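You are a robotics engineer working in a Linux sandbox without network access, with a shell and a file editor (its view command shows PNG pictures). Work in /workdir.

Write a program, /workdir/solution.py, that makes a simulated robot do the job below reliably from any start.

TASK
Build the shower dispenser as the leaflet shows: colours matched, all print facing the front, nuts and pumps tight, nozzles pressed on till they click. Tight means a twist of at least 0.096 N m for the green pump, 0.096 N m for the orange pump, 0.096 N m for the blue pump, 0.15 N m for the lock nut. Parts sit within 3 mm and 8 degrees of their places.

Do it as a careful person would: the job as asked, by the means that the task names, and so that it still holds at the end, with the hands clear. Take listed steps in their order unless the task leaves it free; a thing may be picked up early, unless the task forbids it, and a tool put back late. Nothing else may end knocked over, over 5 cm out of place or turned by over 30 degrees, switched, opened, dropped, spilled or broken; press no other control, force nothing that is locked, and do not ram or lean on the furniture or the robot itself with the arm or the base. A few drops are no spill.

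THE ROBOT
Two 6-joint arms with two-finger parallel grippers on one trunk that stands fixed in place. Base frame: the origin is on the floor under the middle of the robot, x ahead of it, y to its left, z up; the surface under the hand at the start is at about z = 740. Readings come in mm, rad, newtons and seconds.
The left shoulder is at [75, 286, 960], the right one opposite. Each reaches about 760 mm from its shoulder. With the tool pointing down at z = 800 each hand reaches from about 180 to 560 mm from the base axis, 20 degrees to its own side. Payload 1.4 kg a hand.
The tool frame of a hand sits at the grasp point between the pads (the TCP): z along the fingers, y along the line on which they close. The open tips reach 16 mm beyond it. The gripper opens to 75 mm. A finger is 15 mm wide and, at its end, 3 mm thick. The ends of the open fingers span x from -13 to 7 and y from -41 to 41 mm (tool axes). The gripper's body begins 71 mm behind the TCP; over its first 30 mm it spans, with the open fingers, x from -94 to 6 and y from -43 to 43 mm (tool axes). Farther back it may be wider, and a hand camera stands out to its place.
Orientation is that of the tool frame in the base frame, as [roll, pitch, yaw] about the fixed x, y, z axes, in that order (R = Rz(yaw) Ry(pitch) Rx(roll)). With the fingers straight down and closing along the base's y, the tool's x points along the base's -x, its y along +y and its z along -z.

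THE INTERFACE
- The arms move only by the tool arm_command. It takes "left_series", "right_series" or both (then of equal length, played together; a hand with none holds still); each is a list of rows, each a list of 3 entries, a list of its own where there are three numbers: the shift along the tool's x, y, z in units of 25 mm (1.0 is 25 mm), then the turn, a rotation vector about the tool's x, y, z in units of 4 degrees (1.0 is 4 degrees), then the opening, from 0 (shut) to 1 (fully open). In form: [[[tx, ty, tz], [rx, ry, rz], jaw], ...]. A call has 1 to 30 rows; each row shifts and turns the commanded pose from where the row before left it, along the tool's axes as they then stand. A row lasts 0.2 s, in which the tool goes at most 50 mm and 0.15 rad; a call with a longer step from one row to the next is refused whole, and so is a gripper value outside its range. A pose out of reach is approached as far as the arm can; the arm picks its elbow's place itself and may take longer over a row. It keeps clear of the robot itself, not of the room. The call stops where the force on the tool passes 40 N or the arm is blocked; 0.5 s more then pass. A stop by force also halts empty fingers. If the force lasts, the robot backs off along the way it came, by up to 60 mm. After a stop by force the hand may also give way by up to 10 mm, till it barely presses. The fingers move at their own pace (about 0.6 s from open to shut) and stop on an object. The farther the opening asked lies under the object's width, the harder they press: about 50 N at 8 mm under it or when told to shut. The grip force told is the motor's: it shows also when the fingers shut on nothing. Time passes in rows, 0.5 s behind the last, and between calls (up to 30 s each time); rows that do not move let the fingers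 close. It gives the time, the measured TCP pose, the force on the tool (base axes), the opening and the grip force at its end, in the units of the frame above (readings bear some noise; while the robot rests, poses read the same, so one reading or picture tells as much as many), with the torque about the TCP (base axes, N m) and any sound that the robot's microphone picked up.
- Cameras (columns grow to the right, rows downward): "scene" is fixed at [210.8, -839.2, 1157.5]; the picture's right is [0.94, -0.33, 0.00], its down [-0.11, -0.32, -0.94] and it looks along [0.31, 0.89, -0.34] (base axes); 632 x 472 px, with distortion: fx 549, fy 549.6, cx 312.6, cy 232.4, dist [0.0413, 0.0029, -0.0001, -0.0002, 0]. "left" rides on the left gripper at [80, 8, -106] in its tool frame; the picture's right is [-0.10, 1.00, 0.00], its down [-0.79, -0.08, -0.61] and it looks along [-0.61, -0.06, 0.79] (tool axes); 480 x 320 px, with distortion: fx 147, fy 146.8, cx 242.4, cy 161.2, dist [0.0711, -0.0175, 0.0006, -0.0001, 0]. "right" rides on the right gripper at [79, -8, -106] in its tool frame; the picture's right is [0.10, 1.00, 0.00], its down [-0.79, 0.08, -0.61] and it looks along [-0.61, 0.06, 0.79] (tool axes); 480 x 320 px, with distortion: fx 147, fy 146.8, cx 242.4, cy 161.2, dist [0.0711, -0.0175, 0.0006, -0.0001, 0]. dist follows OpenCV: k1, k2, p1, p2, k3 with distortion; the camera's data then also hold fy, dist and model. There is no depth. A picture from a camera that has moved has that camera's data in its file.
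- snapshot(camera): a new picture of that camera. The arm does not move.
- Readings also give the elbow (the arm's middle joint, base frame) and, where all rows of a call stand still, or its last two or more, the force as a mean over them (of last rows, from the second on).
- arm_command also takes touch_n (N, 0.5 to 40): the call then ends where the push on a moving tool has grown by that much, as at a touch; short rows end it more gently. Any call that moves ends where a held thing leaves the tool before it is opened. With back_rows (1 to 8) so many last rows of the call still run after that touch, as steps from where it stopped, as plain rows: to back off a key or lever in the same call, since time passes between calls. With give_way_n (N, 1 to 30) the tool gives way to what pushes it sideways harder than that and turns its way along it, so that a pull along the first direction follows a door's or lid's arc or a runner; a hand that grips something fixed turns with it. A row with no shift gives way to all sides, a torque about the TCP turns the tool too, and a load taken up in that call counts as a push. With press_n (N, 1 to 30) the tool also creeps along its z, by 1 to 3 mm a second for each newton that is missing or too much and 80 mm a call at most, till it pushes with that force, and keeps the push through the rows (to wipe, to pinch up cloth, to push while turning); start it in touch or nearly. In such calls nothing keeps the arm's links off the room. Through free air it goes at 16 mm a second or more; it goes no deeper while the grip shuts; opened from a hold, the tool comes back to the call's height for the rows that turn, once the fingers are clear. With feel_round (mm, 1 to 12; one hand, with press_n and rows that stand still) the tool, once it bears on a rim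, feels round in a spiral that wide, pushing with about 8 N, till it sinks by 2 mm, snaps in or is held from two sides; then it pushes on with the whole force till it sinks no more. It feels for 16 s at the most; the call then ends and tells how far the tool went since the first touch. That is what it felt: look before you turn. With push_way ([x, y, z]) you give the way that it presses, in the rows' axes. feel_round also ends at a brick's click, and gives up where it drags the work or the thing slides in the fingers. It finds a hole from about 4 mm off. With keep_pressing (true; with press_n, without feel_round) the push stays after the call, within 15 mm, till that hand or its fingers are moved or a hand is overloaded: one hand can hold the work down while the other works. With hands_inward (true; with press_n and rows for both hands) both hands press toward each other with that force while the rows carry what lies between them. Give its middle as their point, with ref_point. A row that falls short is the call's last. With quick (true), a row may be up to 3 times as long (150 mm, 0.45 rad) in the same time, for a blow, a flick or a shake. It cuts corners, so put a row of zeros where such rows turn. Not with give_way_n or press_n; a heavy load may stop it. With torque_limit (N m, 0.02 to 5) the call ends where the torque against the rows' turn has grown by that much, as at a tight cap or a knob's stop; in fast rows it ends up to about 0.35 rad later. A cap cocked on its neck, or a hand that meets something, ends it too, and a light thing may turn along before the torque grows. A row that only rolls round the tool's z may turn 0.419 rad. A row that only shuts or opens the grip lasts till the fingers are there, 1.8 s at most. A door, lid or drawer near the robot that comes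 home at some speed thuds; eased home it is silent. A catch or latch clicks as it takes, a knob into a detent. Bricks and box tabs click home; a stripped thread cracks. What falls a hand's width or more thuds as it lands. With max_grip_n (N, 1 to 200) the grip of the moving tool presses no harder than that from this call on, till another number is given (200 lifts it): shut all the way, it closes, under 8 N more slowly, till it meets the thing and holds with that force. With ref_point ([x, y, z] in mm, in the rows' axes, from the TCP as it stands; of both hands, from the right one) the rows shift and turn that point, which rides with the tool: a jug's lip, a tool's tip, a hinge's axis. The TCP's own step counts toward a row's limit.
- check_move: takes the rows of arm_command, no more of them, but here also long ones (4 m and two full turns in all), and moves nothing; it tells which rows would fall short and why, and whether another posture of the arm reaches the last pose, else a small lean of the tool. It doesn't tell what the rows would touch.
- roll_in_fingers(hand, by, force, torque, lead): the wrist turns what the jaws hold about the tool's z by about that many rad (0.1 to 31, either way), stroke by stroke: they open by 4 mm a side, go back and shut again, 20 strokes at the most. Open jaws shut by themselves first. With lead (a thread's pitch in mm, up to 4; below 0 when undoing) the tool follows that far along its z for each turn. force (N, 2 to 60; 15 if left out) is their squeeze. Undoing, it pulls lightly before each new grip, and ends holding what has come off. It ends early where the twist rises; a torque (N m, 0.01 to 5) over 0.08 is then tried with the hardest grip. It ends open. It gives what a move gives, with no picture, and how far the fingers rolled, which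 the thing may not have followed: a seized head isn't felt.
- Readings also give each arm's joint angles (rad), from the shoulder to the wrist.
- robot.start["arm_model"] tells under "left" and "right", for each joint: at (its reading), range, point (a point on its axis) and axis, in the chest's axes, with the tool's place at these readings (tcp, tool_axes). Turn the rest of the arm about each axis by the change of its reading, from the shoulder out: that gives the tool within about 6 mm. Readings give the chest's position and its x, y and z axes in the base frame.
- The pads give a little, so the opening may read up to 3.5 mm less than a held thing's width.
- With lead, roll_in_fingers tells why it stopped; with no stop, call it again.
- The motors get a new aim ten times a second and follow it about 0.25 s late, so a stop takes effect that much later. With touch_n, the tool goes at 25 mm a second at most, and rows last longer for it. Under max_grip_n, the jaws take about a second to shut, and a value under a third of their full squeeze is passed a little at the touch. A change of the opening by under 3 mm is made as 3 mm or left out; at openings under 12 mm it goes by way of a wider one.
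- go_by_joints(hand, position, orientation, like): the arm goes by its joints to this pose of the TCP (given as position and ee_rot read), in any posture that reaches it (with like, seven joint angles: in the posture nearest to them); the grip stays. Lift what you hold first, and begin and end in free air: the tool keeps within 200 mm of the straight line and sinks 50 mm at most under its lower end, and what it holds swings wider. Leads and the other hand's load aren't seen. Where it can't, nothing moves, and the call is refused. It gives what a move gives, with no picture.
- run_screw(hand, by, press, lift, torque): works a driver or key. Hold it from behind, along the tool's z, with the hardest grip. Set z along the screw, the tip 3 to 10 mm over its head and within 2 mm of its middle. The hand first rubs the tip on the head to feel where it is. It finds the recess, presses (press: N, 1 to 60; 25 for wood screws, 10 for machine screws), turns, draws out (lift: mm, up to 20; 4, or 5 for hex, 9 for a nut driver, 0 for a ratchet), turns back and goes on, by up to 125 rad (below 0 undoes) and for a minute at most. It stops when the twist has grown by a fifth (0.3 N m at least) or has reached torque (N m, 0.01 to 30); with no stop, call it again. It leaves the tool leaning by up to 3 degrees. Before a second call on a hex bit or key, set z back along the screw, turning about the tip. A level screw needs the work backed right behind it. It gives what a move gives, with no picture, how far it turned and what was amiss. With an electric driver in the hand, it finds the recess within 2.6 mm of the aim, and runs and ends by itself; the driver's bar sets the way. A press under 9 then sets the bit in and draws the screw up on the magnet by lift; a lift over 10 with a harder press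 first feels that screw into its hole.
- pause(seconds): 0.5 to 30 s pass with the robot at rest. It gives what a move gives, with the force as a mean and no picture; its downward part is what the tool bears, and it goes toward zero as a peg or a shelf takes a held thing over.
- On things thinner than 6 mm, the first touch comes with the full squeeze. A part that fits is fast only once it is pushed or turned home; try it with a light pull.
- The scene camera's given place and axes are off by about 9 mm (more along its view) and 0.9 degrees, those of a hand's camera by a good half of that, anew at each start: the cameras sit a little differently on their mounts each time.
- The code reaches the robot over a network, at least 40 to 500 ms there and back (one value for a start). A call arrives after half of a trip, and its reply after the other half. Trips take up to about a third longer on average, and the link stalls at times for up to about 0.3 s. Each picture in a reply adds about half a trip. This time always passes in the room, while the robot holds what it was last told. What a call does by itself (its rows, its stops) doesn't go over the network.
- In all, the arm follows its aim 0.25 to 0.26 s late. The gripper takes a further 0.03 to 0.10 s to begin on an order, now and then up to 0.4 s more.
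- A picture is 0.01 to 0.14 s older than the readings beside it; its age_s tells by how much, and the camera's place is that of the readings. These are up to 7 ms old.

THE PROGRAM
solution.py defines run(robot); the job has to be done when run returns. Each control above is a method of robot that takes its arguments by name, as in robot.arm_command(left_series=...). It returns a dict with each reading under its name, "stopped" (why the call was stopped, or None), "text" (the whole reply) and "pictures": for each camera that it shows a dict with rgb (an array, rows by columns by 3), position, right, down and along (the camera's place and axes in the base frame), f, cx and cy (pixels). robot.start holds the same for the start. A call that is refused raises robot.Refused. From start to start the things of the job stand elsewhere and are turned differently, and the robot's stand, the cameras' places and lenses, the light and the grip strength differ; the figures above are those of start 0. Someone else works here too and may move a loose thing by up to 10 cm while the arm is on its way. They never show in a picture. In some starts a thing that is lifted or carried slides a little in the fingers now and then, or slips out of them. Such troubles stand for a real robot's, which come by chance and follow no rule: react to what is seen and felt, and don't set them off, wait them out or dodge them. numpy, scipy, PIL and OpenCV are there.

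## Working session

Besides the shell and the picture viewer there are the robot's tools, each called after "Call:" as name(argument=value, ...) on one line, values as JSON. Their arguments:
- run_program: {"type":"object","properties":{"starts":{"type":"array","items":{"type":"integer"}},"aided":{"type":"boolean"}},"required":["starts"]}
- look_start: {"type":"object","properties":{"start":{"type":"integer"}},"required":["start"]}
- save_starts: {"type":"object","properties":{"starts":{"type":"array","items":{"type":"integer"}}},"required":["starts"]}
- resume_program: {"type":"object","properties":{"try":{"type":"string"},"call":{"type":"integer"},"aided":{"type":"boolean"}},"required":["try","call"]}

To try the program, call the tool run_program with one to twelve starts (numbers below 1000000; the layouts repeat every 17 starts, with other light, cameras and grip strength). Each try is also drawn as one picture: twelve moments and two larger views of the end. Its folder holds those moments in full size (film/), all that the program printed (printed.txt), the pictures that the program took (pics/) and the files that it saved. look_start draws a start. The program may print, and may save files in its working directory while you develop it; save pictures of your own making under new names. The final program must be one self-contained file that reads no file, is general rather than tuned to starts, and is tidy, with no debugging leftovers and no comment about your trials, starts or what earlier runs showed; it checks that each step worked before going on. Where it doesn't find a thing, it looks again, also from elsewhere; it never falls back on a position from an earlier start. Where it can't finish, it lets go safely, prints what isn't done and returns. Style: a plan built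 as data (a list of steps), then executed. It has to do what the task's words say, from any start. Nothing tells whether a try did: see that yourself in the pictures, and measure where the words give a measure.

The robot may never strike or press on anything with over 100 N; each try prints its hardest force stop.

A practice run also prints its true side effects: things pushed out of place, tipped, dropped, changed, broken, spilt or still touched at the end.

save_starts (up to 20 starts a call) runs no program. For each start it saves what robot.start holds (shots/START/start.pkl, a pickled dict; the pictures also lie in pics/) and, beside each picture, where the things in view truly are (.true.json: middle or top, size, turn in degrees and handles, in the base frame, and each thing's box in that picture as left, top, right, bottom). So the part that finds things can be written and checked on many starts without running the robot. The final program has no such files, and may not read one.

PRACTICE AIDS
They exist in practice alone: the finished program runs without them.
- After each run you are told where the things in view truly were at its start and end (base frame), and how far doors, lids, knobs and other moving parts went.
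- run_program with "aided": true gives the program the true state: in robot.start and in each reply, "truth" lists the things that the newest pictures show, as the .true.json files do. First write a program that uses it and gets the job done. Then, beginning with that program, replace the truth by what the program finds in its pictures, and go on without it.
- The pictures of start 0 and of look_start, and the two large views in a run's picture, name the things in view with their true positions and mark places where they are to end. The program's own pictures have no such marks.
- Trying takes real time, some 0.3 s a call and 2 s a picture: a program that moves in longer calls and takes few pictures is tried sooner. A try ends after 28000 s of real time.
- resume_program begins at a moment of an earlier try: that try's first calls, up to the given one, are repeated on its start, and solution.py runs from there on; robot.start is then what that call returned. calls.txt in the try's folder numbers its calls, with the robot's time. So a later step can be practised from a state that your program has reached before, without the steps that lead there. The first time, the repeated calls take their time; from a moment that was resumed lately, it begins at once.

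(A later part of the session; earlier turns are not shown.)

View /workdir/v/m.png

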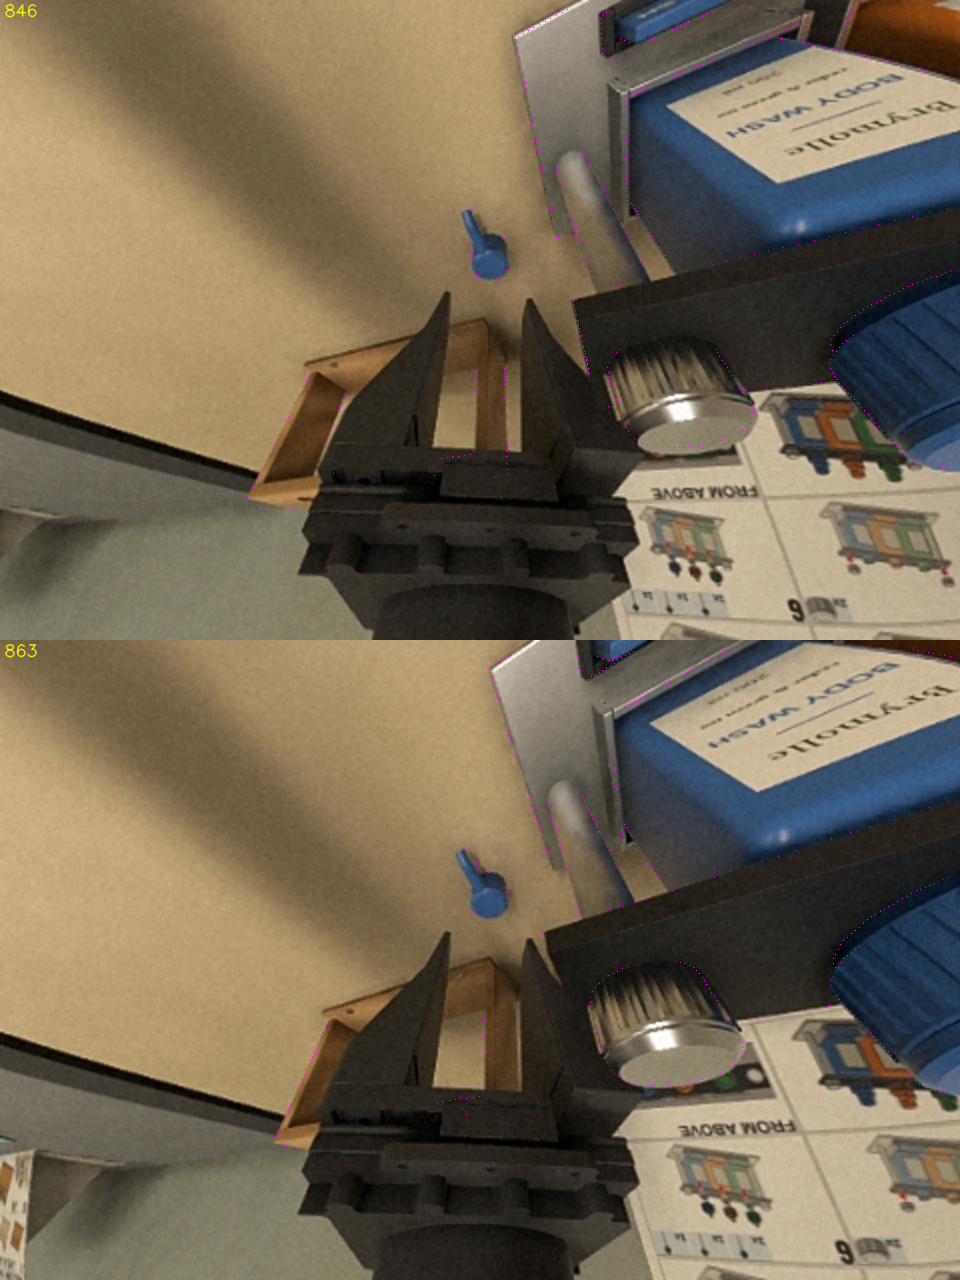

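```bash
cd /workdir; ls; wc -l src/*.py; cat build.sh; cat src/m_fit.py
```

```text
__pycache__
armdata.pkl
build.sh
cal.py
cal2.py
cams.pkl
cams2.pkl
dev.py
dev0.py
devfit.py
devv.py
dims.pkl
drop.py
dry.py
ds.py
dw.py
e1.py
e10.py
e11.py
e12.py
e13.py
e14.py
e15.py
e16.py
e17.py
e18.py
e19.py
e2.py
e20.py
e21.py
e22.py
e23.py
e24.py
e25.py
e26.py
e27.py
e3.py
e4.py
e5.py
e6.py
e7.py
e8.py
e9.py
ed.py
errs.py
hy.py
hy2.py
hy3.py
kin0.py
lay.py
lg.py
lib.py
lk.py
mont.py
old
pics
pl.py
q.py
rect.py
rg.py
rh.py
rh2.py
runs
shots
sl.py
sld.py
solution.py
src
st1.py
start0
stub.py
t1.py
t10.py
t2.py
t3.py
t4.py
t5.py
t6.py
t7.py
t8.py
t9.py
t9b.py
tab.py
tc.py
tf.py
tf2.py
th.py
things.pkl
tn.py
tw.py
v
x24.py
x26.py
x30.py
   121 src/a_base.py
   134 src/b_shape.py
    74 src/c_kin.py
   255 src/d_things.py
    80 src/e_arm.py
   180 src/f_picture.py
   393 src/g_map.py
   102 src/h_space.py
   192 src/i_rig.py
   142 src/j_carry.py
   155 src/k_find.py
   166 src/l_hands.py
   149 src/m_fit.py
   127 src/n_slide.py
   110 src/o_screw.py
   156 src/p_job.py
  2536 total
#!/bin/sh
cd /workdir && cat src/*.py > solution.py && python3 -c "import solution" && wc solution.py


# ---------------------------------------------------------------- fitting parts in

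SEATED = np.array([0.5, 0.5, 1.0, 0.005, 0.005, 0.008])
ABOVE = 10.0    # mm over a rim at which a part is lined up
SHALLOW = 5.0   # mm by which a part must sink past a rim for that to be seen
CAUGHT = 7.0    # mm of play that a part on a pin has at most
ASIDE = 1.3 * np.array([0 * X, 0 * X, Y, -Y, X, -X])    # where one try after another aims


def spiral(pose, radius, count=25):
    """Poses that wind outward round this one and come back to it, with a slight twist to and fro."""
    rows = np.arange(count)
    radii, angles = radius * np.interp(rows, [0, 0.75 * count, count - 3, count - 1], [0.25, 1, 1, 0]), rows * 0.86
    shifts = np.outer(radii * np.cos(angles), X) + np.outer(radii * np.sin(angles), Y)
    return nudged(pose, np.c_[shifts, np.outer(radius / 4 * DEG * np.sin(0.54 * rows), Z)])


class Fitter(Hands):
    """Lines a held part up with its seat by sight, and finds the way in by feel."""

    def place_on(self, thing, host):
        return inverse(host.pose) @ thing.pose

    def rise_over(self, thing, host, seat):
        """How far the thing is above its seat."""
        return (self.place_on(thing, host) - seat)[2, 3]

    def is_over(self, thing, host, seat, rise):
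        """Whether the thing is right above its seat, by no more than this."""
        return self.rise_over(thing, host, seat) < rise and norm((self.place_on(thing, host) - seat)[:2, 3]) < 5.5

    def built(self):
        """The stand and the parts on it."""
        stand = self.things["stand"]
        return [thing for thing in self.map.known() if thing.base is stand]

    def look_at_work(self, arm, *wanted):
        """Looks at the stand with its parts, and at other things; says whether the stand is where it was."""
        built = self.built()
        self.map.loosen(built[0], MOVED / 5)
        self.look(arm, *dict.fromkeys([*built, *wanted]))
        return any(self.fits[thing] for thing in built)

    def check_work(self, arm, *wanted):
        """Makes sure that the stand is still there."""
        if not self.look_at_work(arm, *wanted):
            self.map.lose(self.things["stand"])
            raise Trouble("the stand is not where it was")

    def line_up(self, thing, host, seat, rise, moves=3):
        """Brings the held thing to this height over its seat, by looks at it and at the stand."""
        arm = thing.parent
        for attempt in range(moves + 1):
            self.look_at_work(arm, thing)
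            tool = self.correct(thing, host.pose @ seat, rise)
            miss = step_between(thing.pose, tool @ thing.local) * [1, 1, 0.2, 30, 30, 30]
            if attempt == moves or max(norm(miss[:3]), norm(miss[3:])) < 0.9 + 0.3 * attempt:
                return
            self.settle(arm, tool)

    def grope(self, thing, host, poses, down=0.7, along=0.0):
        """Feels along these poses in the host's frame, pushing so hard down and along its x; bears down at the last."""
        rows, count = np.arange(len(poses) + 5), len(poses)
        forces = np.outer(np.interp(rows, [0, 4, count - 4, count], [0, along, along, 0]), host.pose[:3, 0])
        forces -= np.outer(np.where(rows < count, down, 2.5), Z)
        self.feel(thing.parent, self.tool_for(thing, host.pose @ poses[np.minimum(rows, count - 1)]), forces)

    def play(self, thing, host):
        """Draws the held thing lightly to both sides and back to the middle; gives how far it can go."""
        places = [self.place_on(thing, host)]
        for side in (1, -1):
            self.grope(thing, host, shifted(places[0], np.outer(np.minimum(np.arange(1, 8) / 3, 1), 10 * side * X) - 1.5 * Z))
            places.append(self.place_on(thing, host))
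        self.grope(thing, host, shifted(between(*places[1:], [0.5] * 4), -1.5 * Z))
        return np.ptp([place[0, 3] for place in places])

    def feel_in(self, thing, host, seat, rim, aside):
        """Lowers the held thing onto a rim and feels round till it sinks; says whether it did."""
        arm, aim = thing.parent, shifted(seat, aside + (rim - 1.5) * Z)
        self.ease(arm, self.tool_for(thing, host.pose @ aim, -4), speed=25)
        for radius in (3, 5.5):
            if self.rise_over(thing, host, seat) > rim - 3:
                self.grope(thing, host, spiral(aim, radius))
        if self.rise_over(thing, host, seat) > rim - 3:
            return False
        self.look_at_work(arm, thing)
        return self.rise_over(thing, host, seat) < rim + 0.5

    def feel_on(self, thing, host, seat, rim, aside):
        """The same where it sinks too little to be seen: it is on when it is held from both sides."""
        aim = shifted(seat, aside + (rim - 1.5) * Z)
        self.ease(thing.parent, self.tool_for(thing, host.pose @ aim), speed=25)
        self.grope(thing, host, aim[None])
        aim = shifted(aim, (self.rise_over(thing, host, seat) - rim) * Z)
        for radius in (3, 5.5):
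            self.grope(thing, host, spiral(aim, radius))
            if self.play(thing, host) < CAUGHT:
                return True
        return False

    def insert(self, thing, host, seat, rim):
        """Takes the held thing past a rim at this height over its seat."""
        arm = thing.parent
        for aside in ASIDE:
            self.settle(arm, self.tool_for(thing, host.pose @ shifted(seat, aside), rim + ABOVE), speed=70)
            self.line_up(thing, host, shifted(seat, aside), rim + ABOVE)
            if (self.feel_in if rim > SHALLOW else self.feel_on)(thing, host, seat, rim, aside):
                return
            self.glide(arm, shifted(arm.pose, (rim + 8 - self.rise_over(thing, host, seat)).clip(7) * Z))
        raise Trouble(f"the {thing.name} did not go in")

    def slot_in(self, thing, host, seat, rim):
        """Sweeps one lower corner of the held plate into its slot, slides it to the slot's end and rights the plate."""
        arm, sides, rows = thing.parent, np.array([1, -1]), np.arange(25)
        corners = frame(np.outer(sides, X) * thing.kind.corners[:, 0].max())
        choices = shifted(seat @ corners @ spun(Y, 8 * sides) @ inverse(corners), rim * Z - 4 * np.outer(sides, X))
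        choice = strain(arm, self.tool_for(thing, host.pose @ choices), HOVER, least=0).argmin()
        tilted, side = choices[choice], sides[choice]
        sweep = np.outer(np.interp(rows, [4, 12, 21, 24], [-3, 3.5, -3.5, 0]), Y)
        sweep += np.outer(np.interp(rows, [0, 4, 12, 24], [5, -2.5, -4, -6]), Z)
        for aside in (0, 1.5, -1, 2.5, 0):
            start = shifted(tilted, (aside - 3) * Y)
            self.settle(arm, self.tool_for(thing, host.pose @ start, 7), speed=70)
            self.line_up(thing, host, start, 7, moves=2)
            self.grope(thing, host, shifted(tilted, sweep + aside * Y))
            _, y, z = (self.place_on(thing, host) - tilted)[:3, 3]
            if z < -3.5 and abs(y) < 4.5:
                at_end = shifted(tilted, [4 * side, y, -rim])
                poses = between(at_end, shifted(seat, y * Y), np.interp(rows[:17], [8, 16], [0, 1]))
                self.grope(thing, host, poses, down=2.5, along=1.2 * side)
                if self.rise_over(thing, host, seat) < rim - 4.5:
                    return
            self.glide(arm, shifted(arm.pose, (rim + 8 - self.rise_over(thing, host, seat)) * Z))
        raise Trouble(f"the {thing.name} did not go in")

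    def push_home(self, thing, host, seat):
        """Takes an inserted thing straight down to its seat."""
        arm, aside = thing.parent, (self.place_on(thing, host) - seat)[:3, 3] * [1, 1, 0]
        tool = self.tool_for(thing, host.pose @ shifted(seat, aside), -3)
        self.ease(arm, tool)
        for sideways, down in ((1.5, 3), (3, 6), (3, 10)):
            if self.rise_over(thing, host, seat) > 1.6:
                self.scrub(arm, tool, sideways, down)
                self.look_at_work(arm, thing)
        if not self.is_over(thing, host, seat, 3):
            self.glide(arm, shifted(tool, 35 * Z))
            raise Trouble(f"the {thing.name} did not go all the way down")
```

```bash
cd /workdir; cat src/p_job.py; cat src/i_rig.py
```

```text
# ---------------------------------------------------------------- the job

# A part goes to one of its seats in its host's frame. On the way down it passes rims at these heights over
# the seat, and stops at its entry, from where it is screwed or pressed home. With peek, it is first held so far
# in front of its seat, where it does not hide the stand. The cost rates the hand's poses at the seat.
Step = namedtuple("Step", "action part host seats rims entry thread peek cost",
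                  defaults=(None, None, (), 0.0, None, 0.0, lean_cost(60)))
NUT_THREAD = Thread(width=21.4, height=4.0, newtons=200, twist=0.15, turns=6.2)
PUMP_THREAD = Thread(width=31.8, height=101.0, newtons=21, twist=0.096, turns=2.0)
TRIES = 10


def seats_at(x, y, z, yaws=(0,)):
    return frame((x, y, z)) @ spun(Z, yaws)


PLAN = [
    [Step("slide_stand", "stand")],
    [Step("set_in", f"{colour} flask", "stand", seats_at(x, ROW, FLOOR), (POCKET_TOP - FLOOR,), cost=lean_cost(42))
     for colour, x in POCKETS.items()],
    [Step("set_in", f"{colour} nameplate", "stand", seats_at(x, SLOT_ROW, FLOOR), (SLOT_TOP - FLOOR,))
     for colour, x in POCKETS.items()],
    [Step("set_in", "bar", "stand", seats_at(0, ROW, POST_TOP, (0, 180)), (STUD_TOP - POST_TOP,), peek=55.0)],
    [Step("screw_on", f"{which} nut", "stand", seats_at(x, ROW, POST_TOP + 6, ALL_ROUND), (11.8,), 7.5, NUT_THREAD)
     for which, x in zip(("first", "second"), POSTS)],
    [Step("screw_on", f"{colour} pump", f"{colour} flask", seats_at(0, 0, 18.6, ALL_ROUND), (111.4, 31.4, 13.4), 6.2, PUMP_THREAD)
     for colour in COLOURS],
    [Step("click_on", f"{colour} nozzle", f"{colour} pump", seats_at(0, 0, 124), (10.0,), 7.3, cost=give_cost)
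     for colour in COLOURS],
]


class Builder(Fastener):
    """Carries out the plan, and tidies up after a step that went wrong."""

    def parts_of(self, step):
        return self.things[step.part], self.things[step.host]

    def sits(self, step, higher=0.0):
        """Whether the map has the step's part in one of its seats, or at most so much higher."""
        thing, host = self.parts_of(step)
        miss = step_between(step.seats, self.place_on(thing, host))
        upright = norm(miss[:, 3:5] if thing.kind.round else miss[:, 3:]) < 8 * DEG
        low = (miss[:, 2] > -3.5) & (miss[:, 2] < 3.5 + higher)
        return thing.parent not in self.arms and (upright & low & (norm(miss[:, :2]) < 4.5)).any()

    def is_placed(self, step, higher=0.0):
        """The same for a part that may be lost and has to be searched first."""
        thing, host = self.parts_of(step)
        if not thing.known:
            self.search(thing, likely=host.pose @ shifted(step.seats[0], np.outer(np.unique([0, step.entry]), Z)))
        if self.sits(step, higher) and thing.parent is None:
            self.map.put(thing, thing.pose, SEATED, host)
        return thing.parent is host

    def confirm(self, step):
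        """Looks whether the part that was just let go sits in its place; in doubt, from several sides."""
        thing = self.things[step.part]
        self.look_at_work(self.busy, thing)
        if not self.fits[thing] or not self.sits(step):
            self.map.lose(thing)
        if not self.is_placed(step):
            raise Trouble(f"the {thing.name} is not in its place")

    def bring(self, step):
        """Fetches the step's part and lowers it past its rims; gives the seat chosen."""
        thing, host = self.parts_of(step)
        entries = shifted(step.seats, step.entry * Z)
        choice = self.fetch(thing, lambda: host.pose @ entries, step.cost, oriented=True)
        rims = np.array(step.rims) - step.entry
        self.carry_over(thing, host.pose @ shifted(entries[choice], -step.peek * Y), rims[0] + 20)
        self.check_work(thing.parent, thing)
        for rim in rims:
            (self.slot_in if thing.name.endswith("plate") else self.insert)(thing, host, entries[choice], rim)
        return step.seats[choice]

    def set_in(self, step):
        thing, host = self.parts_of(step)
        if not self.is_placed(step):
            seat = self.bring(step)
            self.push_home(thing, host, seat)
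            self.let_go(thing.parent, thing, host.pose @ seat, SEATED, host)
            self.confirm(step)

    def screw_on(self, step):
        thing, host = self.parts_of(step)
        if not self.is_placed(step, higher=step.entry):
            entry = shifted(self.bring(step), step.entry * Z)
            self.let_go(thing.parent, thing, host.pose @ entry, SEATED, host)
        self.screw_down(thing, host, step.seats[0], step.thread)
        self.look_at_work(self.busy, thing)
        if not self.sits(step):
            raise Trouble(f"the {thing.name} came tight above its seat")

    def click_on(self, step):
        thing, host = self.parts_of(step)
        if thing.latched:
            return
        if self.is_placed(step, higher=step.entry):
            self.grip_in_place(thing)
        else:
            self.bring(step)
        arm, seat = thing.parent, step.seats[0]
        thing.latched = self.press(arm)
        if not thing.latched and self.play(thing, host) > CAUGHT:
            raise Trouble(f"the {thing.name} is not on its stem")
        self.let_go(arm, thing, host.pose @ shifted(seat, 3 * (not thing.latched) * Z), SEATED, host)
        if not thing.latched:
            self.map.lose(thing)
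            raise Trouble(f"the {thing.name} did not click")

    def attempt(self, step, afresh):
        """Gets the hands clear and tries a step; afresh, it does not go on with a part that is held already."""
        self.get_clear()
        if not self.things["stand"].known:
            self.search(self.things["stand"])
        self.empty_hands(but=None if afresh else self.things[step.part])
        getattr(self, step.action)(step)

    def carry_out(self, plan):
        """Does the stages in their order, and the steps of a stage in any; gives the steps not done."""
        left = [step for stage in plan for step in stage]
        for stage in plan:
            queue = [(step, 0) for step in stage]
            while queue:
                step, failures = queue.pop(0)
                try:
                    self.attempt(step, afresh=failures % 2 == 0)
                    left = [other for other in left if other is not step]
                except Trouble as trouble:
                    failures += 1
                    print(f"{step.part}, attempt {failures}: {trouble}")
                    if failures == TRIES:
                        return left
                    if isinstance(trouble, NoGrasp) and self.things[step.part].parent is None:
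                        self.map.lose(self.things[step.part])
                    queue.insert(0 if failures % 3 else len(queue), (step, failures))
        return left

    def withdraw(self):
        """Sets down what is still held, and takes the hands up and away."""
        arm = self.arms[0]
        for action in (self.get_clear, self.empty_hands, self.get_clear, lambda: self.travel(arm, *self.views(arm, OVERVIEW))):
            with contextlib.suppress(Trouble):
                action()


def run(robot):
    builder = Builder(robot)
    with contextlib.suppress(Trouble):
        builder.survey()
    left = builder.carry_out(PLAN)
    builder.withdraw()
    print("Not done: " + ", ".join(step.part for step in left) if left else "The dispenser is built.")


# ---------------------------------------------------------------- moving and looking

EMPTY = 5.5     # shut fingers that read less hold a thin thing or none
GIVE = 135.0    # mm by which the tool may trail its aim before the robot may give that aim up
SHORT = 30.0    # the same for the end of its path
OFF_GOAL = 14.0     # and for a goal in free air


def push(force=(0, 0, 0), torque=(0, 0, 0)):
    return np.r_[force, torque].astype(float)


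class Rig:
    """The robot's controls, with the soft joints' lag made up for."""

    def __init__(self, robot):
        self.robot, self.map = robot, Map(robot.start)
        self.arms, self.things = self.map.arms, self.map.things
        self.busy, self.astray, self.clicked, self.picture, self.fits = self.arms[0], True, False, None, {}

    def call(self, control, **arguments):
        try:
            reply = getattr(self.robot, control)(**arguments)
        except self.robot.Refused as refusal:
            raise Trouble(f"{control} was refused: {refusal}") from None
        self.clicked |= any(sound in reply["text"] for sound in ("click", "snap"))
        stopped, before = reply["stopped"], [arm.opening for arm in self.arms]
        for arm in self.arms:
            arm.read(reply)
        for arm, opening in zip(self.arms, before):
            load = self.held(arm)
            if load and arm.opening < EMPTY and (opening >= EMPTY or (arm is self.busy and "left the tool" in str(stopped))):
                self.map.lose(load)
                raise Trouble(f"the {load.name} slipped out of the fingers")
        if stopped:
            raise Stopped(f"the arm was stopped: {stopped}")

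    def held(self, arm):
        return next((thing for thing in self.map.known() if thing.parent is arm), None)

    def look(self, arm, *wanted):
        """Takes a picture and corrects the map by it; says whether all wanted things were where expected."""
        self.picture = Picture(self.robot.snapshot(camera=arm.name)["pictures"][arm.name], arm)
        arm.q = self.picture.q
        if (load := self.held(arm)) in wanted:
            self.fits = self.map.take_in_held(self.picture, load, *wanted)
            if not self.fits[load] and arm.opening < EMPTY:
                self.map.lose(load)
                raise Trouble(f"the {load.name} is not seen in the fingers")
        else:
            self.fits = self.map.take_in(self.picture, *wanted)
        return all(self.fits[thing] for thing in wanted)

    def send(self, arm, aims, jaws=None, **options):
        """Sends one row for each of these aims of the joints."""
        poses = chain(arm.root, np.array([arm.aim, *aims]))[0]
        steps = inverse(poses[:-1]) @ poses[1:]
        rows = list(map(list, zip((steps[:, :3, 3] / 25).round(9).tolist(), (turn_of(steps) / 4 / DEG).round(9).tolist(),
                                  jaws or [arm.jaw] * len(steps))))
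        for part in np.array_split(np.arange(len(rows)), 1 + (len(rows) - 1) // 30):
            self.astray = True
            self.call("arm_command", **{f"{arm.name}_series": rows[part[0]:part[-1] + 1]}, **options)
            arm.aim = aims[part[-1]]
            self.astray = arm.distance_to(arm.aim) > GIVE

    def rebase(self):
        """Makes the robot's aims and the ones reckoned here the same again, after a stop."""
        for arm in self.arms if self.astray else ():
            pose, arm.aim = chain(arm.root, arm.q)[0], arm.q
            self.call("go_by_joints", hand=arm.name, position=pose[:3, 3].tolist(),
                      orientation=Rotation.from_matrix(pose[:3, :3]).as_euler("xyz").tolist())
        self.astray = False

    def lead(self, arm, path, wrench):
        """How far the aims must lie beyond the joints to exert this wrench at the pads and bear the load."""
        load = self.held(arm)
        wrench = wrench + push(Z * load.kind.weight) if load else wrench
        return load_torques(arm.root, path, wrench, apply(chain(arm.root, path)[0], PAD)) / STIFFNESS + arm.droop

    def follow(self, arm, path, lead):
        """Sends a path of joint angles with this lead, and puts in rows where a step would be too long."""
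        self.rebase()
        aims = np.vstack([arm.aim, path + lead])
        poses = chain(arm.root, aims)[0]
        steps = step_between(poses[:-1], poses[1:])
        counts = np.maximum(norm(steps[:, :3]) / 47, norm(steps[:, 3:]) / 0.145).astype(int) + 1
        self.send(arm, np.vstack([np.linspace(a, b, n + 1)[1:] for a, b, n in zip(aims, aims[1:], counts)]))
        self.astray |= arm.distance_to(path[-1]) > SHORT

    def drag_along(self, arm, path, wrench=push()):
        """Follows a path with the aims ahead by what the joints' friction takes."""
        rates = np.diff(np.vstack([arm.q, path]), axis=0)
        self.follow(arm, path, self.lead(arm, path, wrench) + FRICTION * np.tanh(rates / 0.0005))

    @staticmethod
    def pace(poses, speed):
        """Shares of the way along these poses, one for each row, with a soft start and stop."""
        steps = step_between(poses[:-1], poses[1:])
        rows = len(steps) * max(norm(steps[:, :3]).max() / (0.2 * speed), norm(steps[:, 3:]).max() / 0.135)
        count = int(rows + min(rows, 1.2)) + 1
        pace = np.minimum(np.minimum(np.arange(1, count + 1) / 1.7, np.arange(count, 0, -1) / 2.2), 1)
        return np.cumsum(pace) / pace.sum()

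    def drive(self, arm, goals, speed=215):
        """Moves the joints straight through these readings; speed is in mm a second."""
        legs = [start + np.outer(self.pace(chain(arm.root, np.linspace(start, end, 9))[0], speed), end - start)
                for start, end in zip([arm.q, *goals], goals)]
        if legs:
            self.drag_along(arm, np.vstack(legs))

    def line(self, arm, pose, shares):
        path = arm.joints_for(between(arm.pose, pose, shares))
        if leeway(path[-1]).min() < 0:
            raise Trouble(f"the {arm.name} arm cannot reach that far")
        return path

    def glide(self, arm, pose, speed=100, wrench=push()):
        """Moves the tool in a straight line."""
        self.drag_along(arm, self.line(arm, pose, self.pace(np.array([arm.pose, pose]), speed)), wrench)

    def ease(self, arm, pose, speed=40, wrench=push()):
        """Moves the tool in a straight line with a dying tremble, which frees the joints from their friction."""
        shares = np.r_[self.pace(np.array([arm.pose, pose]), speed), np.ones(4)]
        shares = np.r_[shares, np.ones(max(9 - len(shares), 0))]
        left = np.arange(len(shares))[::-1]
        tremble = np.minimum(0.55 + 0.15 * left, 1.7) * (-1) ** left * (left > 0)
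        path = self.line(arm, pose, shares)
        self.follow(arm, path, self.lead(arm, path, np.outer(shares, wrench)) + np.outer(tremble, FRICTION))

    def settle(self, arm, pose, speed=40):
        """Eases to a pose in free air, and learns by how much the joints fall short there."""
        self.ease(arm, pose, speed)
        if -10 < arm.pose[2, 3] - pose[2, 3] < 6:
            arm.droop = np.clip(arm.droop + 0.6 * (arm.joints_for(pose) - arm.q), -2 * FRICTION, 2 * FRICTION)

    def come_down(self, arm, pose):
        """Comes down on a pose from close above it, in two goes if the first falls short."""
        if norm((pose - arm.pose)[:2, 3]) > 3:
            self.glide(arm, frame([*pose[:2, 3], arm.pose[2, 3] - 10], pose[:3, :3]))
        if norm((pose - arm.pose)[:2, 3]) > OFF_GOAL:
            raise Trouble(f"the {arm.name} hand does not get over its place")
        self.settle(arm, pose, speed=50)
        if norm((pose - arm.pose)[:3, 3]) > 2.5:
            self.settle(arm, pose)

    def feel(self, arm, poses, forces):
        """Goes through these poses, one for each row, trembling and pushing with these forces."""
        path, left = arm.joints_for(poses), np.arange(len(poses))[::-1]
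        tremble = np.outer(1.5 * (-1) ** left * (left > 0), FRICTION)
        self.follow(arm, path, self.lead(arm, path, np.c_[forces, 0 * forces]) + tremble)

    def scrub(self, arm, pose, sideways, down):
        """Holds the aim at a pose and pushes down and all round in a spiral, with these forces."""
        angles = np.arange(14) * 2 * np.pi / 4.6
        swell = sideways * np.interp(np.arange(14), [0, 7, 10, 13], [0.4, 1, 1, 0])
        twist = swell * np.sin(0.63 * angles) * self.held(arm).kind.corners[:, 0].max() / 1000
        wrenches = np.c_[swell * np.cos(angles), swell * np.sin(angles), np.full(14, -down), np.outer(twist, Z)]
        path = np.tile(arm.joints_for(pose), (14, 1))
        self.follow(arm, path, self.lead(arm, path, wrenches))

    def relax(self, arm):
        """Aims the joints where they are, so that the hand pushes no more."""
        self.rebase()
        self.follow(arm, np.linspace(arm.aim, arm.q, 3)[1:], 0)

    def grip(self, arm, opening, newtons=200):
        self.rebase()
        arm.jaw = float(np.clip(opening / 75, 0, 1))
        self.send(arm, [arm.aim], max_grip_n=newtons)

    def skin(self, arm):
        """Points on the hand and on what it holds."""
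        load = self.held(arm)
        points = hand_skin(arm.side, round(arm.opening if load else max(arm.opening, 75 * arm.jaw)))
        return points if load is None else np.vstack([points, apply(load.local, kind_skin(load.kind))], dtype=np.float32)

    def space(self, *without):
        """What the hands must keep clear of; a lost stand counts at its last place."""
        return Space([thing for thing in self.things.values()
                      if (thing.known or thing.name == "stand") and thing not in without and thing.parent not in self.arms])

    def travel(self, arm, goal):
        """Takes the other arm out of the way, and goes round all things to a posture."""
        self.busy, other, arm.droop = arm, self.arms[arm.side > 0], 0.0
        if np.abs(other.q - other.resting).max() > 0.1:
            self.drive(other, self.space().route(other, other.q, other.resting, self.skin(other)))
        self.drive(arm, self.space().route(arm, arm.q, goal, self.skin(arm)))
        if arm.distance_to(goal) > OFF_GOAL:
            self.astray = True
            self.drive(arm, self.space().route(arm, arm.q, goal, self.skin(arm)))
```

```bash
cd /workdir; cat src/g_map.py
```

```text
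# ---------------------------------------------------------------- the map

RESTING = np.array([8, 8, 0.2, 0.002, 0.002, 0.15])
LOOSE = np.array([8, 8, 6, 0.2, 0.2, 0.2])
SLIDE = np.array([0.2, 0.03, 0.45, 0.002, 0.01, 0.002])     # between the pads; z is up, y the closing line
SLID = np.array([1, 0.08, 1.1, 0.005, 0.025, 0.005])
SWING = np.array([1.5, 0.1, 1.5, 0.01, 0.3, 0.01])
MODEL_ERROR = np.diag(np.array([0.2, 0.2, 0.2, 0.002, 0.002, 0.002]) ** 2)
SHOWING = 1.8   # pixels by which a held thing must have moved for that to be believed
HALO = 0.3      # pixels by which all outlines of a thing may seem too wide or too narrow
Edges = namedtuple("Edges", "points ways weights contrasts ridges outward")


def copied(values):
    return {name: value.copy() if isinstance(value, np.ndarray) else value for name, value in values.items()}


def turnings(pose, point):
    """This pose, turned all round about the plumb line through one of its points."""
    return nudged(pose @ frame(point), np.outer(np.arange(0, 360, 3) * DEG, np.eye(6)[5])) @ frame(-point)


class Map:
    """Where the things are and how the arms truly lie, estimated together in one Kalman filter."""

    def __init__(self, start):
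        self.arms = [Arm(name, start, k * ARM_SPREAD.size) for k, name in enumerate(("left", "right"))]
        self.things = make_things(2 * ARM_SPREAD.size)
        self.random = np.random.default_rng(0)
        self.forget()

    def forget(self):
        """Starts afresh: no thing is known, and the arms have their usual errors."""
        self.spread = np.diag(np.r_[np.tile(ARM_SPREAD.ravel(), 2), np.ones(6 * len(self.things))] ** 2)
        for arm in self.arms:
            arm.errors = USUAL_ERRORS.copy()
        for thing in self.things.values():
            self.lose(thing)

    def known(self, *without):
        return [thing for thing in self.things.values() if thing.known and thing.base.known and thing not in without]

    def put(self, thing, pose, spread, parent=None):
        """Takes the thing to be at this pose, to within this spread in its parent's axes."""
        thing.parent, thing.known = parent, True
        thing.local = pose if parent is None else inverse(parent.pose) @ pose
        self.spread[thing.slot, :] = self.spread[:, thing.slot] = 0
        self.loosen(thing, spread)

    def lose(self, thing):
        """Keeps a thing's last pose only as a hint for the search."""
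        thing.local, thing.parent, thing.known = thing.pose, None, False
        thing.votes = np.zeros_like(thing.votes)

    def remember(self):
        nodes = [self, *self.arms, *self.things.values()]
        return [(node, copied(vars(node))) for node in nodes]

    @staticmethod
    def recall(memory):
        for node, values in memory:
            vars(node).update(copied(values))

    def in_sight(self, eye, points, but=None):
        """Which of the points no known thing hides from the eye, but for one."""
        rays, depth = unit(points - eye), np.inf
        for thing in (thing for thing in self.known() if thing.base is not but):
            depth = np.minimum(depth, thing.kind.cast(apply(inverse(thing.pose), eye), rays @ thing.pose[:3, :3])[0])
        return depth > norm(points - eye) - 2

    def loosen(self, thing, spread):
        """Adds to the doubt about a thing's pose; a held one slides between the pads and swings about them."""
        ways = np.eye(6) * spread
        if thing.parent in self.arms:
            up = unit(thing.parent.pose[2, :3] * [1, 0, 1])
            ways = lever(thing.local[:3, 3] - PAD) @ np.kron(np.eye(2), np.c_[np.cross(Y, up), Y, up]) @ ways
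        self.spread[np.ix_(thing.slot, thing.slot)] += ways @ ways.T

    def effects(self, node):
        """How each unknown shifts and turns a thing or a tool, about the room's origin."""
        matrix = np.zeros((6, len(self.spread)))
        if isinstance(node, Arm):
            matrix[:, node.slot] = node.effects(node.tool_at, node.q)
        elif node is not None:
            axes = np.eye(3) if node.parent is None else node.parent.pose[:3, :3]
            matrix = self.effects(node.parent)
            matrix[:, node.slot] = lever(-node.pose[:3, 3]) @ np.kron(np.eye(2), axes)
        return matrix

    def absorb(self, change):
        for arm in self.arms:
            arm.errors = arm.errors + change[arm.slot].reshape(ARM_SPREAD.shape)
        for thing in self.known():
            thing.local = nudged(thing.local, change[thing.slot])

    def enter(self, picture):
        """Forgets what held only for the posture of this arm's last picture."""
        arm = picture.arm
        keep, slot = np.exp(-norm(picture.q - arm.last_look) / 0.7), arm.slot.reshape(-1, 6)[WOBBLE]
        arm.last_look = picture.q
        arm.errors[WOBBLE] *= keep
        self.spread[slot, :] *= keep
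        self.spread[:, slot] *= keep
        self.spread[slot, slot] += (1 - keep ** 2) * ARM_SPREAD[WOBBLE] ** 2
        picture.place()

    # ------------------------------------------------------------ searching by paint

    def scores(self, thing, backdrops, poses):
        """How well the paints in the pictures agree with the thing at each pose, at most 1."""
        parts = [part for part in self.things.values()
                 if part is thing or (part.base is thing and not thing.known and part.kind.radius > 60)]
        agreement, seen = np.sum([backdrop.evidence(part.kind, poses @ inverse(thing.pose) @ part.pose)
                                  for part in parts for backdrop in backdrops], 0)
        scores = agreement / (seen + 0.2 * np.sqrt(len(backdrops)))
        return scores - (thing.kind.faces_us & (poses[:, 0, 1] < 0.5))

    def best_pose(self, thing, backdrops, poses, jitter, scales=(0.5, 0.3, 0.17, 0.1)):
        """The pose that agrees best with the pictures, starting from these; and its score."""
        middle = frame(thing.kind.middle)
        for scale in (*scales, 0):
            scores = self.scores(thing, backdrops, poses)
            order = np.argsort(-scores)[:12]
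            best = poses[order[0]], scores[order[0]]
            steps = scale * self.random.standard_normal((25, len(order), 6)) @ jitter
            steps[0] = 0
            poses = (nudged(poses[order] @ middle, steps) @ inverse(middle)).reshape(-1, 4, 4)
        return best

    def search_resting(self, thing, backdrops, rest_, radius):
        """Looks for the thing in one of its ways of resting, within this radius of its last place."""
        mark, spots = thing.kind.marks[0], [np.zeros((0, 3))]
        centre = apply(rest_, mark.centre)
        for backdrop in backdrops:
            rays = backdrop.picture.rays(np.argwhere(backdrop.open_map(mark.paint)[::2, ::2] > 50)[:, ::-1] * 2.0)
            eye, rays = backdrop.picture.pose[:3, 3], rays[rays[:, 2] < -0.1]
            points = eye + rays * (centre[2] - eye[2]) / rays[:, 2:]
            on_table = (np.abs(points[:, :2] - [550, 0]) < [400, 680]).all(1)
            spots.append(points[on_table & (norm((points - thing.middle)[:, :2]) < radius + thing.kind.radius)])
        cells, votes = np.unique((np.vstack(spots) / 8).round() * 8 * [1, 1, 0], axis=0, return_counts=True)
        if not len(cells):
            return None, 0
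        count = int(np.clip(12 * len(cells), 400, 2500))
        chosen = cells[self.random.choice(len(cells), count, p=np.sqrt(votes) / np.sqrt(votes).sum())]
        poses = frame(chosen, about(Z, self.random.uniform(0, 2 * np.pi, count))) @ frame(-centre * [1, 1, 0]) @ rest_
        jitter = np.diag([8 + thing.kind.radius / 5, 8 + thing.kind.radius / 5, 0, 0, 0, 0.6])
        pose, _ = self.best_pose(thing, backdrops, poses, jitter)
        return self.best_pose(thing, backdrops, turnings(pose, mark.centre), jitter / 4)

    def seems_turned(self, picture, thing):
        """Whether the paints agree clearly better with the thing when it is turned on its spot."""
        scores = self.scores(thing, [Backdrop(picture, self.known(thing))], turnings(thing.pose, thing.kind.marks[0].centre))
        return scores.max() > scores[0] + 0.1

    def search_anyhow(self, thing, backdrops, radius):
        """Looks for the thing in any pose, where several pictures show its paint with nothing to explain it."""
        mark, span = thing.kind.marks[0], np.arange(-radius, radius, 5)
        points = np.float32(grid(thing.middle[0] + span, thing.middle[1] + span, TABLE + np.arange(3, 190, 5)))
        votes = sum(backdrop.paint_at(mark.paint, points, norm(points - backdrop.picture.pose[:3, 3]) + 6)
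                    for backdrop in backdrops)
        points = points[votes > max(1.3, 0.7 * votes.max())]
        if not len(points):
            return None, 0
        spots = points[self.random.choice(len(points), 100)]
        spots[::2] = [points[norm(points - spot) < norm(np.ptp(mark.points, axis=0))].mean(0) for spot in spots[::2]]
        turns = Rotation.random(3000, random_state=self.random).as_matrix()
        poses = frame(spots.repeat(30, 0), turns) @ frame(-mark.centre)
        jitter = np.diag([8, 8, 8, 0.6, 0.6, 0.6])
        pose, _ = self.best_pose(thing, backdrops, poses, jitter, (0.7, 0.5, 0.4, 0.3, 0.2))
        turned = frame(apply(pose, mark.centre), turns) @ frame(-mark.centre)
        return self.best_pose(thing, backdrops, np.concatenate([[pose], turned]), jitter, (0.4, 0.3, 0.2, 0.12, 0.07))

    # ------------------------------------------------------------ measuring by edges

    def edge_points(self, picture, thing):
        """Points along those lines of the thing that show in the picture."""
        pose, eye = thing.pose, picture.pose[:3, 3]
        start, end, styles = thing.kind.lines(apply(inverse(pose), eye))
        lengths = np.minimum(norm(picture.pixels(apply(pose, start)) - picture.pixels(apply(pose, end))), 300) / 2.5
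        counts = np.maximum(lengths.round(), 1).astype(int)
        points, line = subdivide(start, end, counts)
        ways, styles, weights = unit(end - start)[line], styles[line], np.minimum(lengths / counts, 1)[line]
        pixels, normals, _ = self.edge_geometry(picture, pose, points, ways)
        probes = pixels + normals * np.array([0, -0.7, 0.7, -2.5, 2.5])[:, None, None]
        depth, paint, hand = picture.cast(np.clip(probes, -50, picture.size + 50), self.known())
        keep = picture.shows(pixels) & (depth[0] > norm(apply(pose, points) - eye) - 0.8)
        keep &= (hand[1:3] == hand[3:]).all(0)
        keep &= (paint[1] != paint[2]) | (styles != Shape.EDGE) | (paint[1] == PAINTS.index("steel"))
        outward = np.sign(depth[2] - depth[1]) * (np.abs(depth[2] - depth[1]) > 8) * (styles == Shape.EDGE)
        values = points, ways, weights, CONTRASTS[paint[1], paint[2]], styles == Shape.RIDGE, outward
        return Edges(*[value[keep] for value in values])

    @staticmethod
    def edge_geometry(picture, pose, points, ways):
        """Pixels and normals of edge points, and how a step of the thing moves them along the normals."""
        placed = apply(pose, points)
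        pixels = picture.pixels(placed)
        slopes = (picture.pixels(placed + 0.01 * np.eye(3)[:, None]) - pixels) / 0.01
        normals = unit(np.einsum("kna,nk->na", slopes, ways @ pose[:3, :3].T))[:, ::-1] * [1, -1]
        pull = np.einsum("kna,na->nk", slopes, normals)
        return pixels, normals, np.c_[pull, np.cross(placed - pose[:3, 3], pull)]

    def fit(self, picture, thing, prior):
        """Moves the thing onto its edges in the picture; gives the fit's quality and its normal equations."""
        expected = thing.pose
        to_local = np.eye(4) if thing.parent is None else inverse(thing.parent.pose)
        edges = self.edge_points(picture, thing)
        if edges.weights.sum() < 6:
            return None
        slopes = self.edge_geometry(picture, expected, edges.points, edges.ways)[2]
        doubt = np.sqrt(((slopes @ prior) * slopes).sum(1).mean())
        if doubt > 2:
            at_middle = lever(thing.middle - expected[:3, 3])
            jitter = 1.3 * np.linalg.cholesky(at_middle @ prior @ at_middle.T + 1e-9 * np.eye(6)).T
            steps = self.random.standard_normal((int(min(40 * doubt ** 2, 1200)), 6)) @ jitter
            poses = nudged(expected @ frame(thing.kind.middle), steps) @ frame(-thing.kind.middle)
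            backdrop = Backdrop(picture, self.known(thing))
            thing.local = to_local @ self.best_pose(thing, [backdrop], poses, jitter)[0]
        prior = np.pad(prior, (0, 1)) + np.diag([0] * 6 + [HALO ** 2])
        for k, reach in enumerate([3, 3, 2, 2, 1.3, 1.3, 0.9, 0.9][0 if doubt > 2 else 3 if doubt > 0.9 else 5:]):
            if doubt > 0.9 and k % 2 == (doubt <= 2):
                edges = self.edge_points(picture, thing)
                if edges.weights.sum() < 6:
                    return None
            pixels, normals, slopes = self.edge_geometry(picture, thing.pose, edges.points, edges.ways)
            offsets, clarity = picture.edge_offsets(pixels, normals, edges.contrasts, edges.ridges, reach)
            slopes, step = np.c_[slopes, edges.outward], np.r_[step_between(expected, thing.pose), 0]
            offsets += slopes @ step
            trust = clarity * edges.weights / np.sqrt(1 + edges.weights.sum() / 60) / (0.55 * reach) ** 2
            for _ in range(4):
                weighted = slopes.T * trust / (1 + ((offsets - slopes @ step) / (0.8 * reach)) ** 2) ** 2
                information, pull = weighted @ slopes, weighted @ offsets
                step = np.linalg.solve(np.eye(7) + prior @ information, prior @ pull)
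            thing.local = to_local @ nudged(expected, step[:6])
        quality = (clarity * edges.weights) @ (np.abs(offsets - slopes @ step) < 0.8) / edges.weights.sum()
        shared = information[:6, 6] / (information[6, 6] + HALO ** -2)
        return quality, information[:6, :6] - np.outer(shared, information[6, :6]), pull[:6] - shared * pull[6]

    def measure(self, picture, thing, least=0.42):
        """Corrects the map by the thing's edges. Gives the fit's quality, or None if too little is in view."""
        if not len(thing.kind.edges) or not picture.shows(picture.pixels(thing.middle), -100):
            return None
        link = self.effects(thing)
        link[:, picture.arm.slot] -= picture.arm.effects(picture.arm.camera_at, picture.q)
        link = lever(thing.pose[:3, 3]) @ link
        prior, before = link @ self.spread @ link.T, thing.local
        result = self.fit(picture, thing, prior + MODEL_ERROR)
        thing.local = before
        if result is None:
            return None
        quality, information, pull = result
        damping = np.linalg.inv(np.eye(6) + information @ (prior + MODEL_ERROR))
        surprise = (damping @ pull) @ (prior + MODEL_ERROR) @ (damping @ pull)
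        if quality >= least and surprise < 40:
            gain = self.spread @ link.T @ damping
            self.spread -= gain @ information @ link @ self.spread
            self.spread = (self.spread + self.spread.T) / 2
            self.absorb(gain @ pull)
            picture.place()
            return quality
        return 0.0

    def take_in(self, picture, *wanted):
        """Measures the known things in a picture, these first; gives the quality of each one's fit."""
        self.enter(picture)
        others = sorted(self.known(*wanted), key=lambda thing: -len(thing.kind.marks) * thing.kind.radius)
        fits = {thing: self.measure(picture, thing, thing.kind.least if thing in wanted else 0.6) for thing in [*wanted, *others]}
        for thing in fits:
            if fits[thing] and (thing.parent is None or (thing.parent in self.arms and not thing.sure)):
                self.read_sign(picture, thing)
        return fits

    def take_in_held(self, picture, load, *wanted):
        """The same with a load among the wanted things, which may have slid or swung in the fingers."""
        self.enter(picture)
        up, trials = unit(load.parent.pose[2, :3] * [1, 0, 1]), []
        guesses = [(load.local, SLIDE, 0), (load.gripped, 2 * SLIDE, 0.08), (load.local, SWING, 0.27)]     # with their doubts
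        guesses += [(shifted(load.local, -drop * up), SLID, 0.17) for drop in (-4.5, 4, 8, 12, 16)]
        memory, before = self.remember(), picture.pixels(apply(load.pose, load.kind.corners))
        for local, spread, doubt in guesses:
            doubt *= 0.45 / load.kind.least     # faint things fit wrong poses more easily
            if not trials or trials[0][0] < 0.9 - doubt:
                load.local = local
                self.loosen(load, spread)
                quality = self.measure(picture, load, least=0.1) or 0
                shows = norm(picture.pixels(apply(load.pose, load.kind.corners)) - before).mean() > SHOWING
                if shows or not doubt or local is load.gripped:
                    trials.append((quality - doubt, load.local if doubt else local, spread))
                self.recall(memory)
                picture.place()
        _, load.local, spread = max(trials, key=lambda trial: trial[0])
        self.loosen(load, spread)
        return self.take_in(picture, *wanted)

    def read_sign(self, picture, thing):
        """Lets a picture vote on which way round a thing is, and turns the thing's frame to the best twin."""
        sign, eye = thing.kind.sign, picture.pose[:3, 3]
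        if sign is None or norm(eye - thing.middle) > sign.reach:
            return
        for twin, pose in enumerate(thing.pose @ sign.twins):
            to_eye, colours = apply(inverse(pose), eye) - sign.inner.mean(0), []
            facing = unit(to_eye) @ sign.normal
            for probes, share in ((sign.inner, 0.5), (sign.outer, 0.25)) if facing > 0.35 else ():
                points = apply(pose, probes)
                pixels = picture.pixels(points)
                seen = picture.shows(pixels)
                seen[seen] = picture.cast(pixels[seen], self.known())[0] > norm(eye - points[seen]) - 2
                if seen.mean() >= share:
                    colours.append(sample(picture.raw, pixels[seen]).mean(0) * picture.gain / SHADES[1])
            if len(colours) == 2:
                weight = min(1, 0.6 * facing * sign.reach / norm(to_eye)) ** 2
                thing.votes[twin] = np.clip(thing.votes[twin] + weight * sign.test(*colours), -2, 2)
        thing.turn_to(thing.votes.argmax() if thing.votes.max() > thing.votes[0] + 0.25 else 0)

    # ------------------------------------------------------------ finding

    def guesses(self, thing, backdrops, radius, usual, likely):
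        """Poses that the paints suggest, each with its score, its spread and how far-fetched it is, if that is known."""
        found = [(pose, self.scores(thing, backdrops, pose[None])[0] + 0.15, (RESTING if thing.kind.rests_at(pose) else LOOSE) / 5, 0)
                 for pose in likely]
        usual |= len(thing.kind.rests) == 1
        for k, rest_ in enumerate(thing.kind.rests[:1 if usual else None]):
            guess = self.search_resting(thing, backdrops, rest_, radius)
            found.append((*guess, RESTING if len(backdrops) > 1 else RESTING * [3, 3, 1, 1, 1, 1], 0.03 * (k > 0)))
            if not usual and len(backdrops) > 1:
                found.append((*guess, LOOSE, None))
        if not usual and len(backdrops) > 1 and radius < 300:
            found.append((*self.search_anyhow(thing, backdrops, radius), LOOSE, None))
        return found

    def oddness(self, thing):
        """How far-fetched a pose is that is no way of resting: it needs another thing to lean on."""
        if height_of(thing.pose, thing.kind.corners) < -4:
            return 1.0
        others = Space([other for other in self.known(thing) if other.parent not in self.arms])
        return 0.1 if others.room(shifted(thing.pose, 5 * Z)[None], kind_skin(thing.kind))[0] < 10 else 0.35

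    def bears_out(self, thing, pictures):
        """Measures a thing in all pictures; gives the fits' mean quality, or zero if too many fail."""
        fits = []
        for picture in sorted(pictures, key=lambda picture: norm(picture.pose[:3, 3] - thing.middle)):
            self.enter(picture)
            fits.append(self.measure(picture, thing, thing.kind.least + 0.1))
        fits = np.array([fit for fit in fits if fit is not None] or [not len(thing.kind.edges)])
        return fits.mean() * (np.mean(fits > 0) >= 0.4)

    def find(self, thing, pictures, least=0.3, radius=np.inf, usual=False, likely=()):
        """Searches the pictures for a thing and checks it by its edges; says whether it is known now.

        With usual, only its usual way of resting is tried; likely poses are tried as well."""
        self.lose(thing)
        for picture in pictures:
            picture.place()
        backdrops, hint = [Backdrop(picture, self.known()) for picture in pictures], thing.pose
        guesses, trials = self.guesses(thing, backdrops, radius, usual, likely), [(0, self.remember())]
        least = max(least, max(guess[1] for guess in guesses) - 0.2)
        for pose, score, spread, doubt in guesses:
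            if score >= least:
                self.put(thing, pose, spread)
                if quality := self.bears_out(thing, pictures):
                    trials.append((quality + score - (self.oddness(thing) if doubt is None else doubt), self.remember()))
                self.recall(trials[0][1])
        self.recall(max(trials, key=lambda trial: trial[0])[1])
        if thing.known:
            thing.turn_like(hint)
            for picture in pictures:
                picture.place()
                self.read_sign(picture, thing)
        return thing.known

    def calibrate(self, pictures, landmarks):
        """Learns the arms' errors from large things; begins with another picture as long as the fits disagree."""
        trials = []
        for first in (2, 4, 0, 9, 11, 5):
            fits = defaultdict(list)
            self.forget()
            for picture in pictures[first:] + pictures[:first]:
                for thing, fit in self.take_in(picture).items():
                    if fit is not None:
                        fits[thing].append(fit)
                for thing in landmarks:
                    if not thing.known:
                        self.find(thing, [picture], least=0.42, usual=True)
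            for thing in fits:
                if np.mean(fits[thing]) < 0.3:
                    self.lose(thing)
            fits = np.array([0, *itertools.chain(*fits.values())])
            trials.append((fits.sum(), self.remember()))
            if np.mean(fits > 0) > 0.85:
                break
        self.recall(max(trials, key=lambda trial: trial[0])[1])
```

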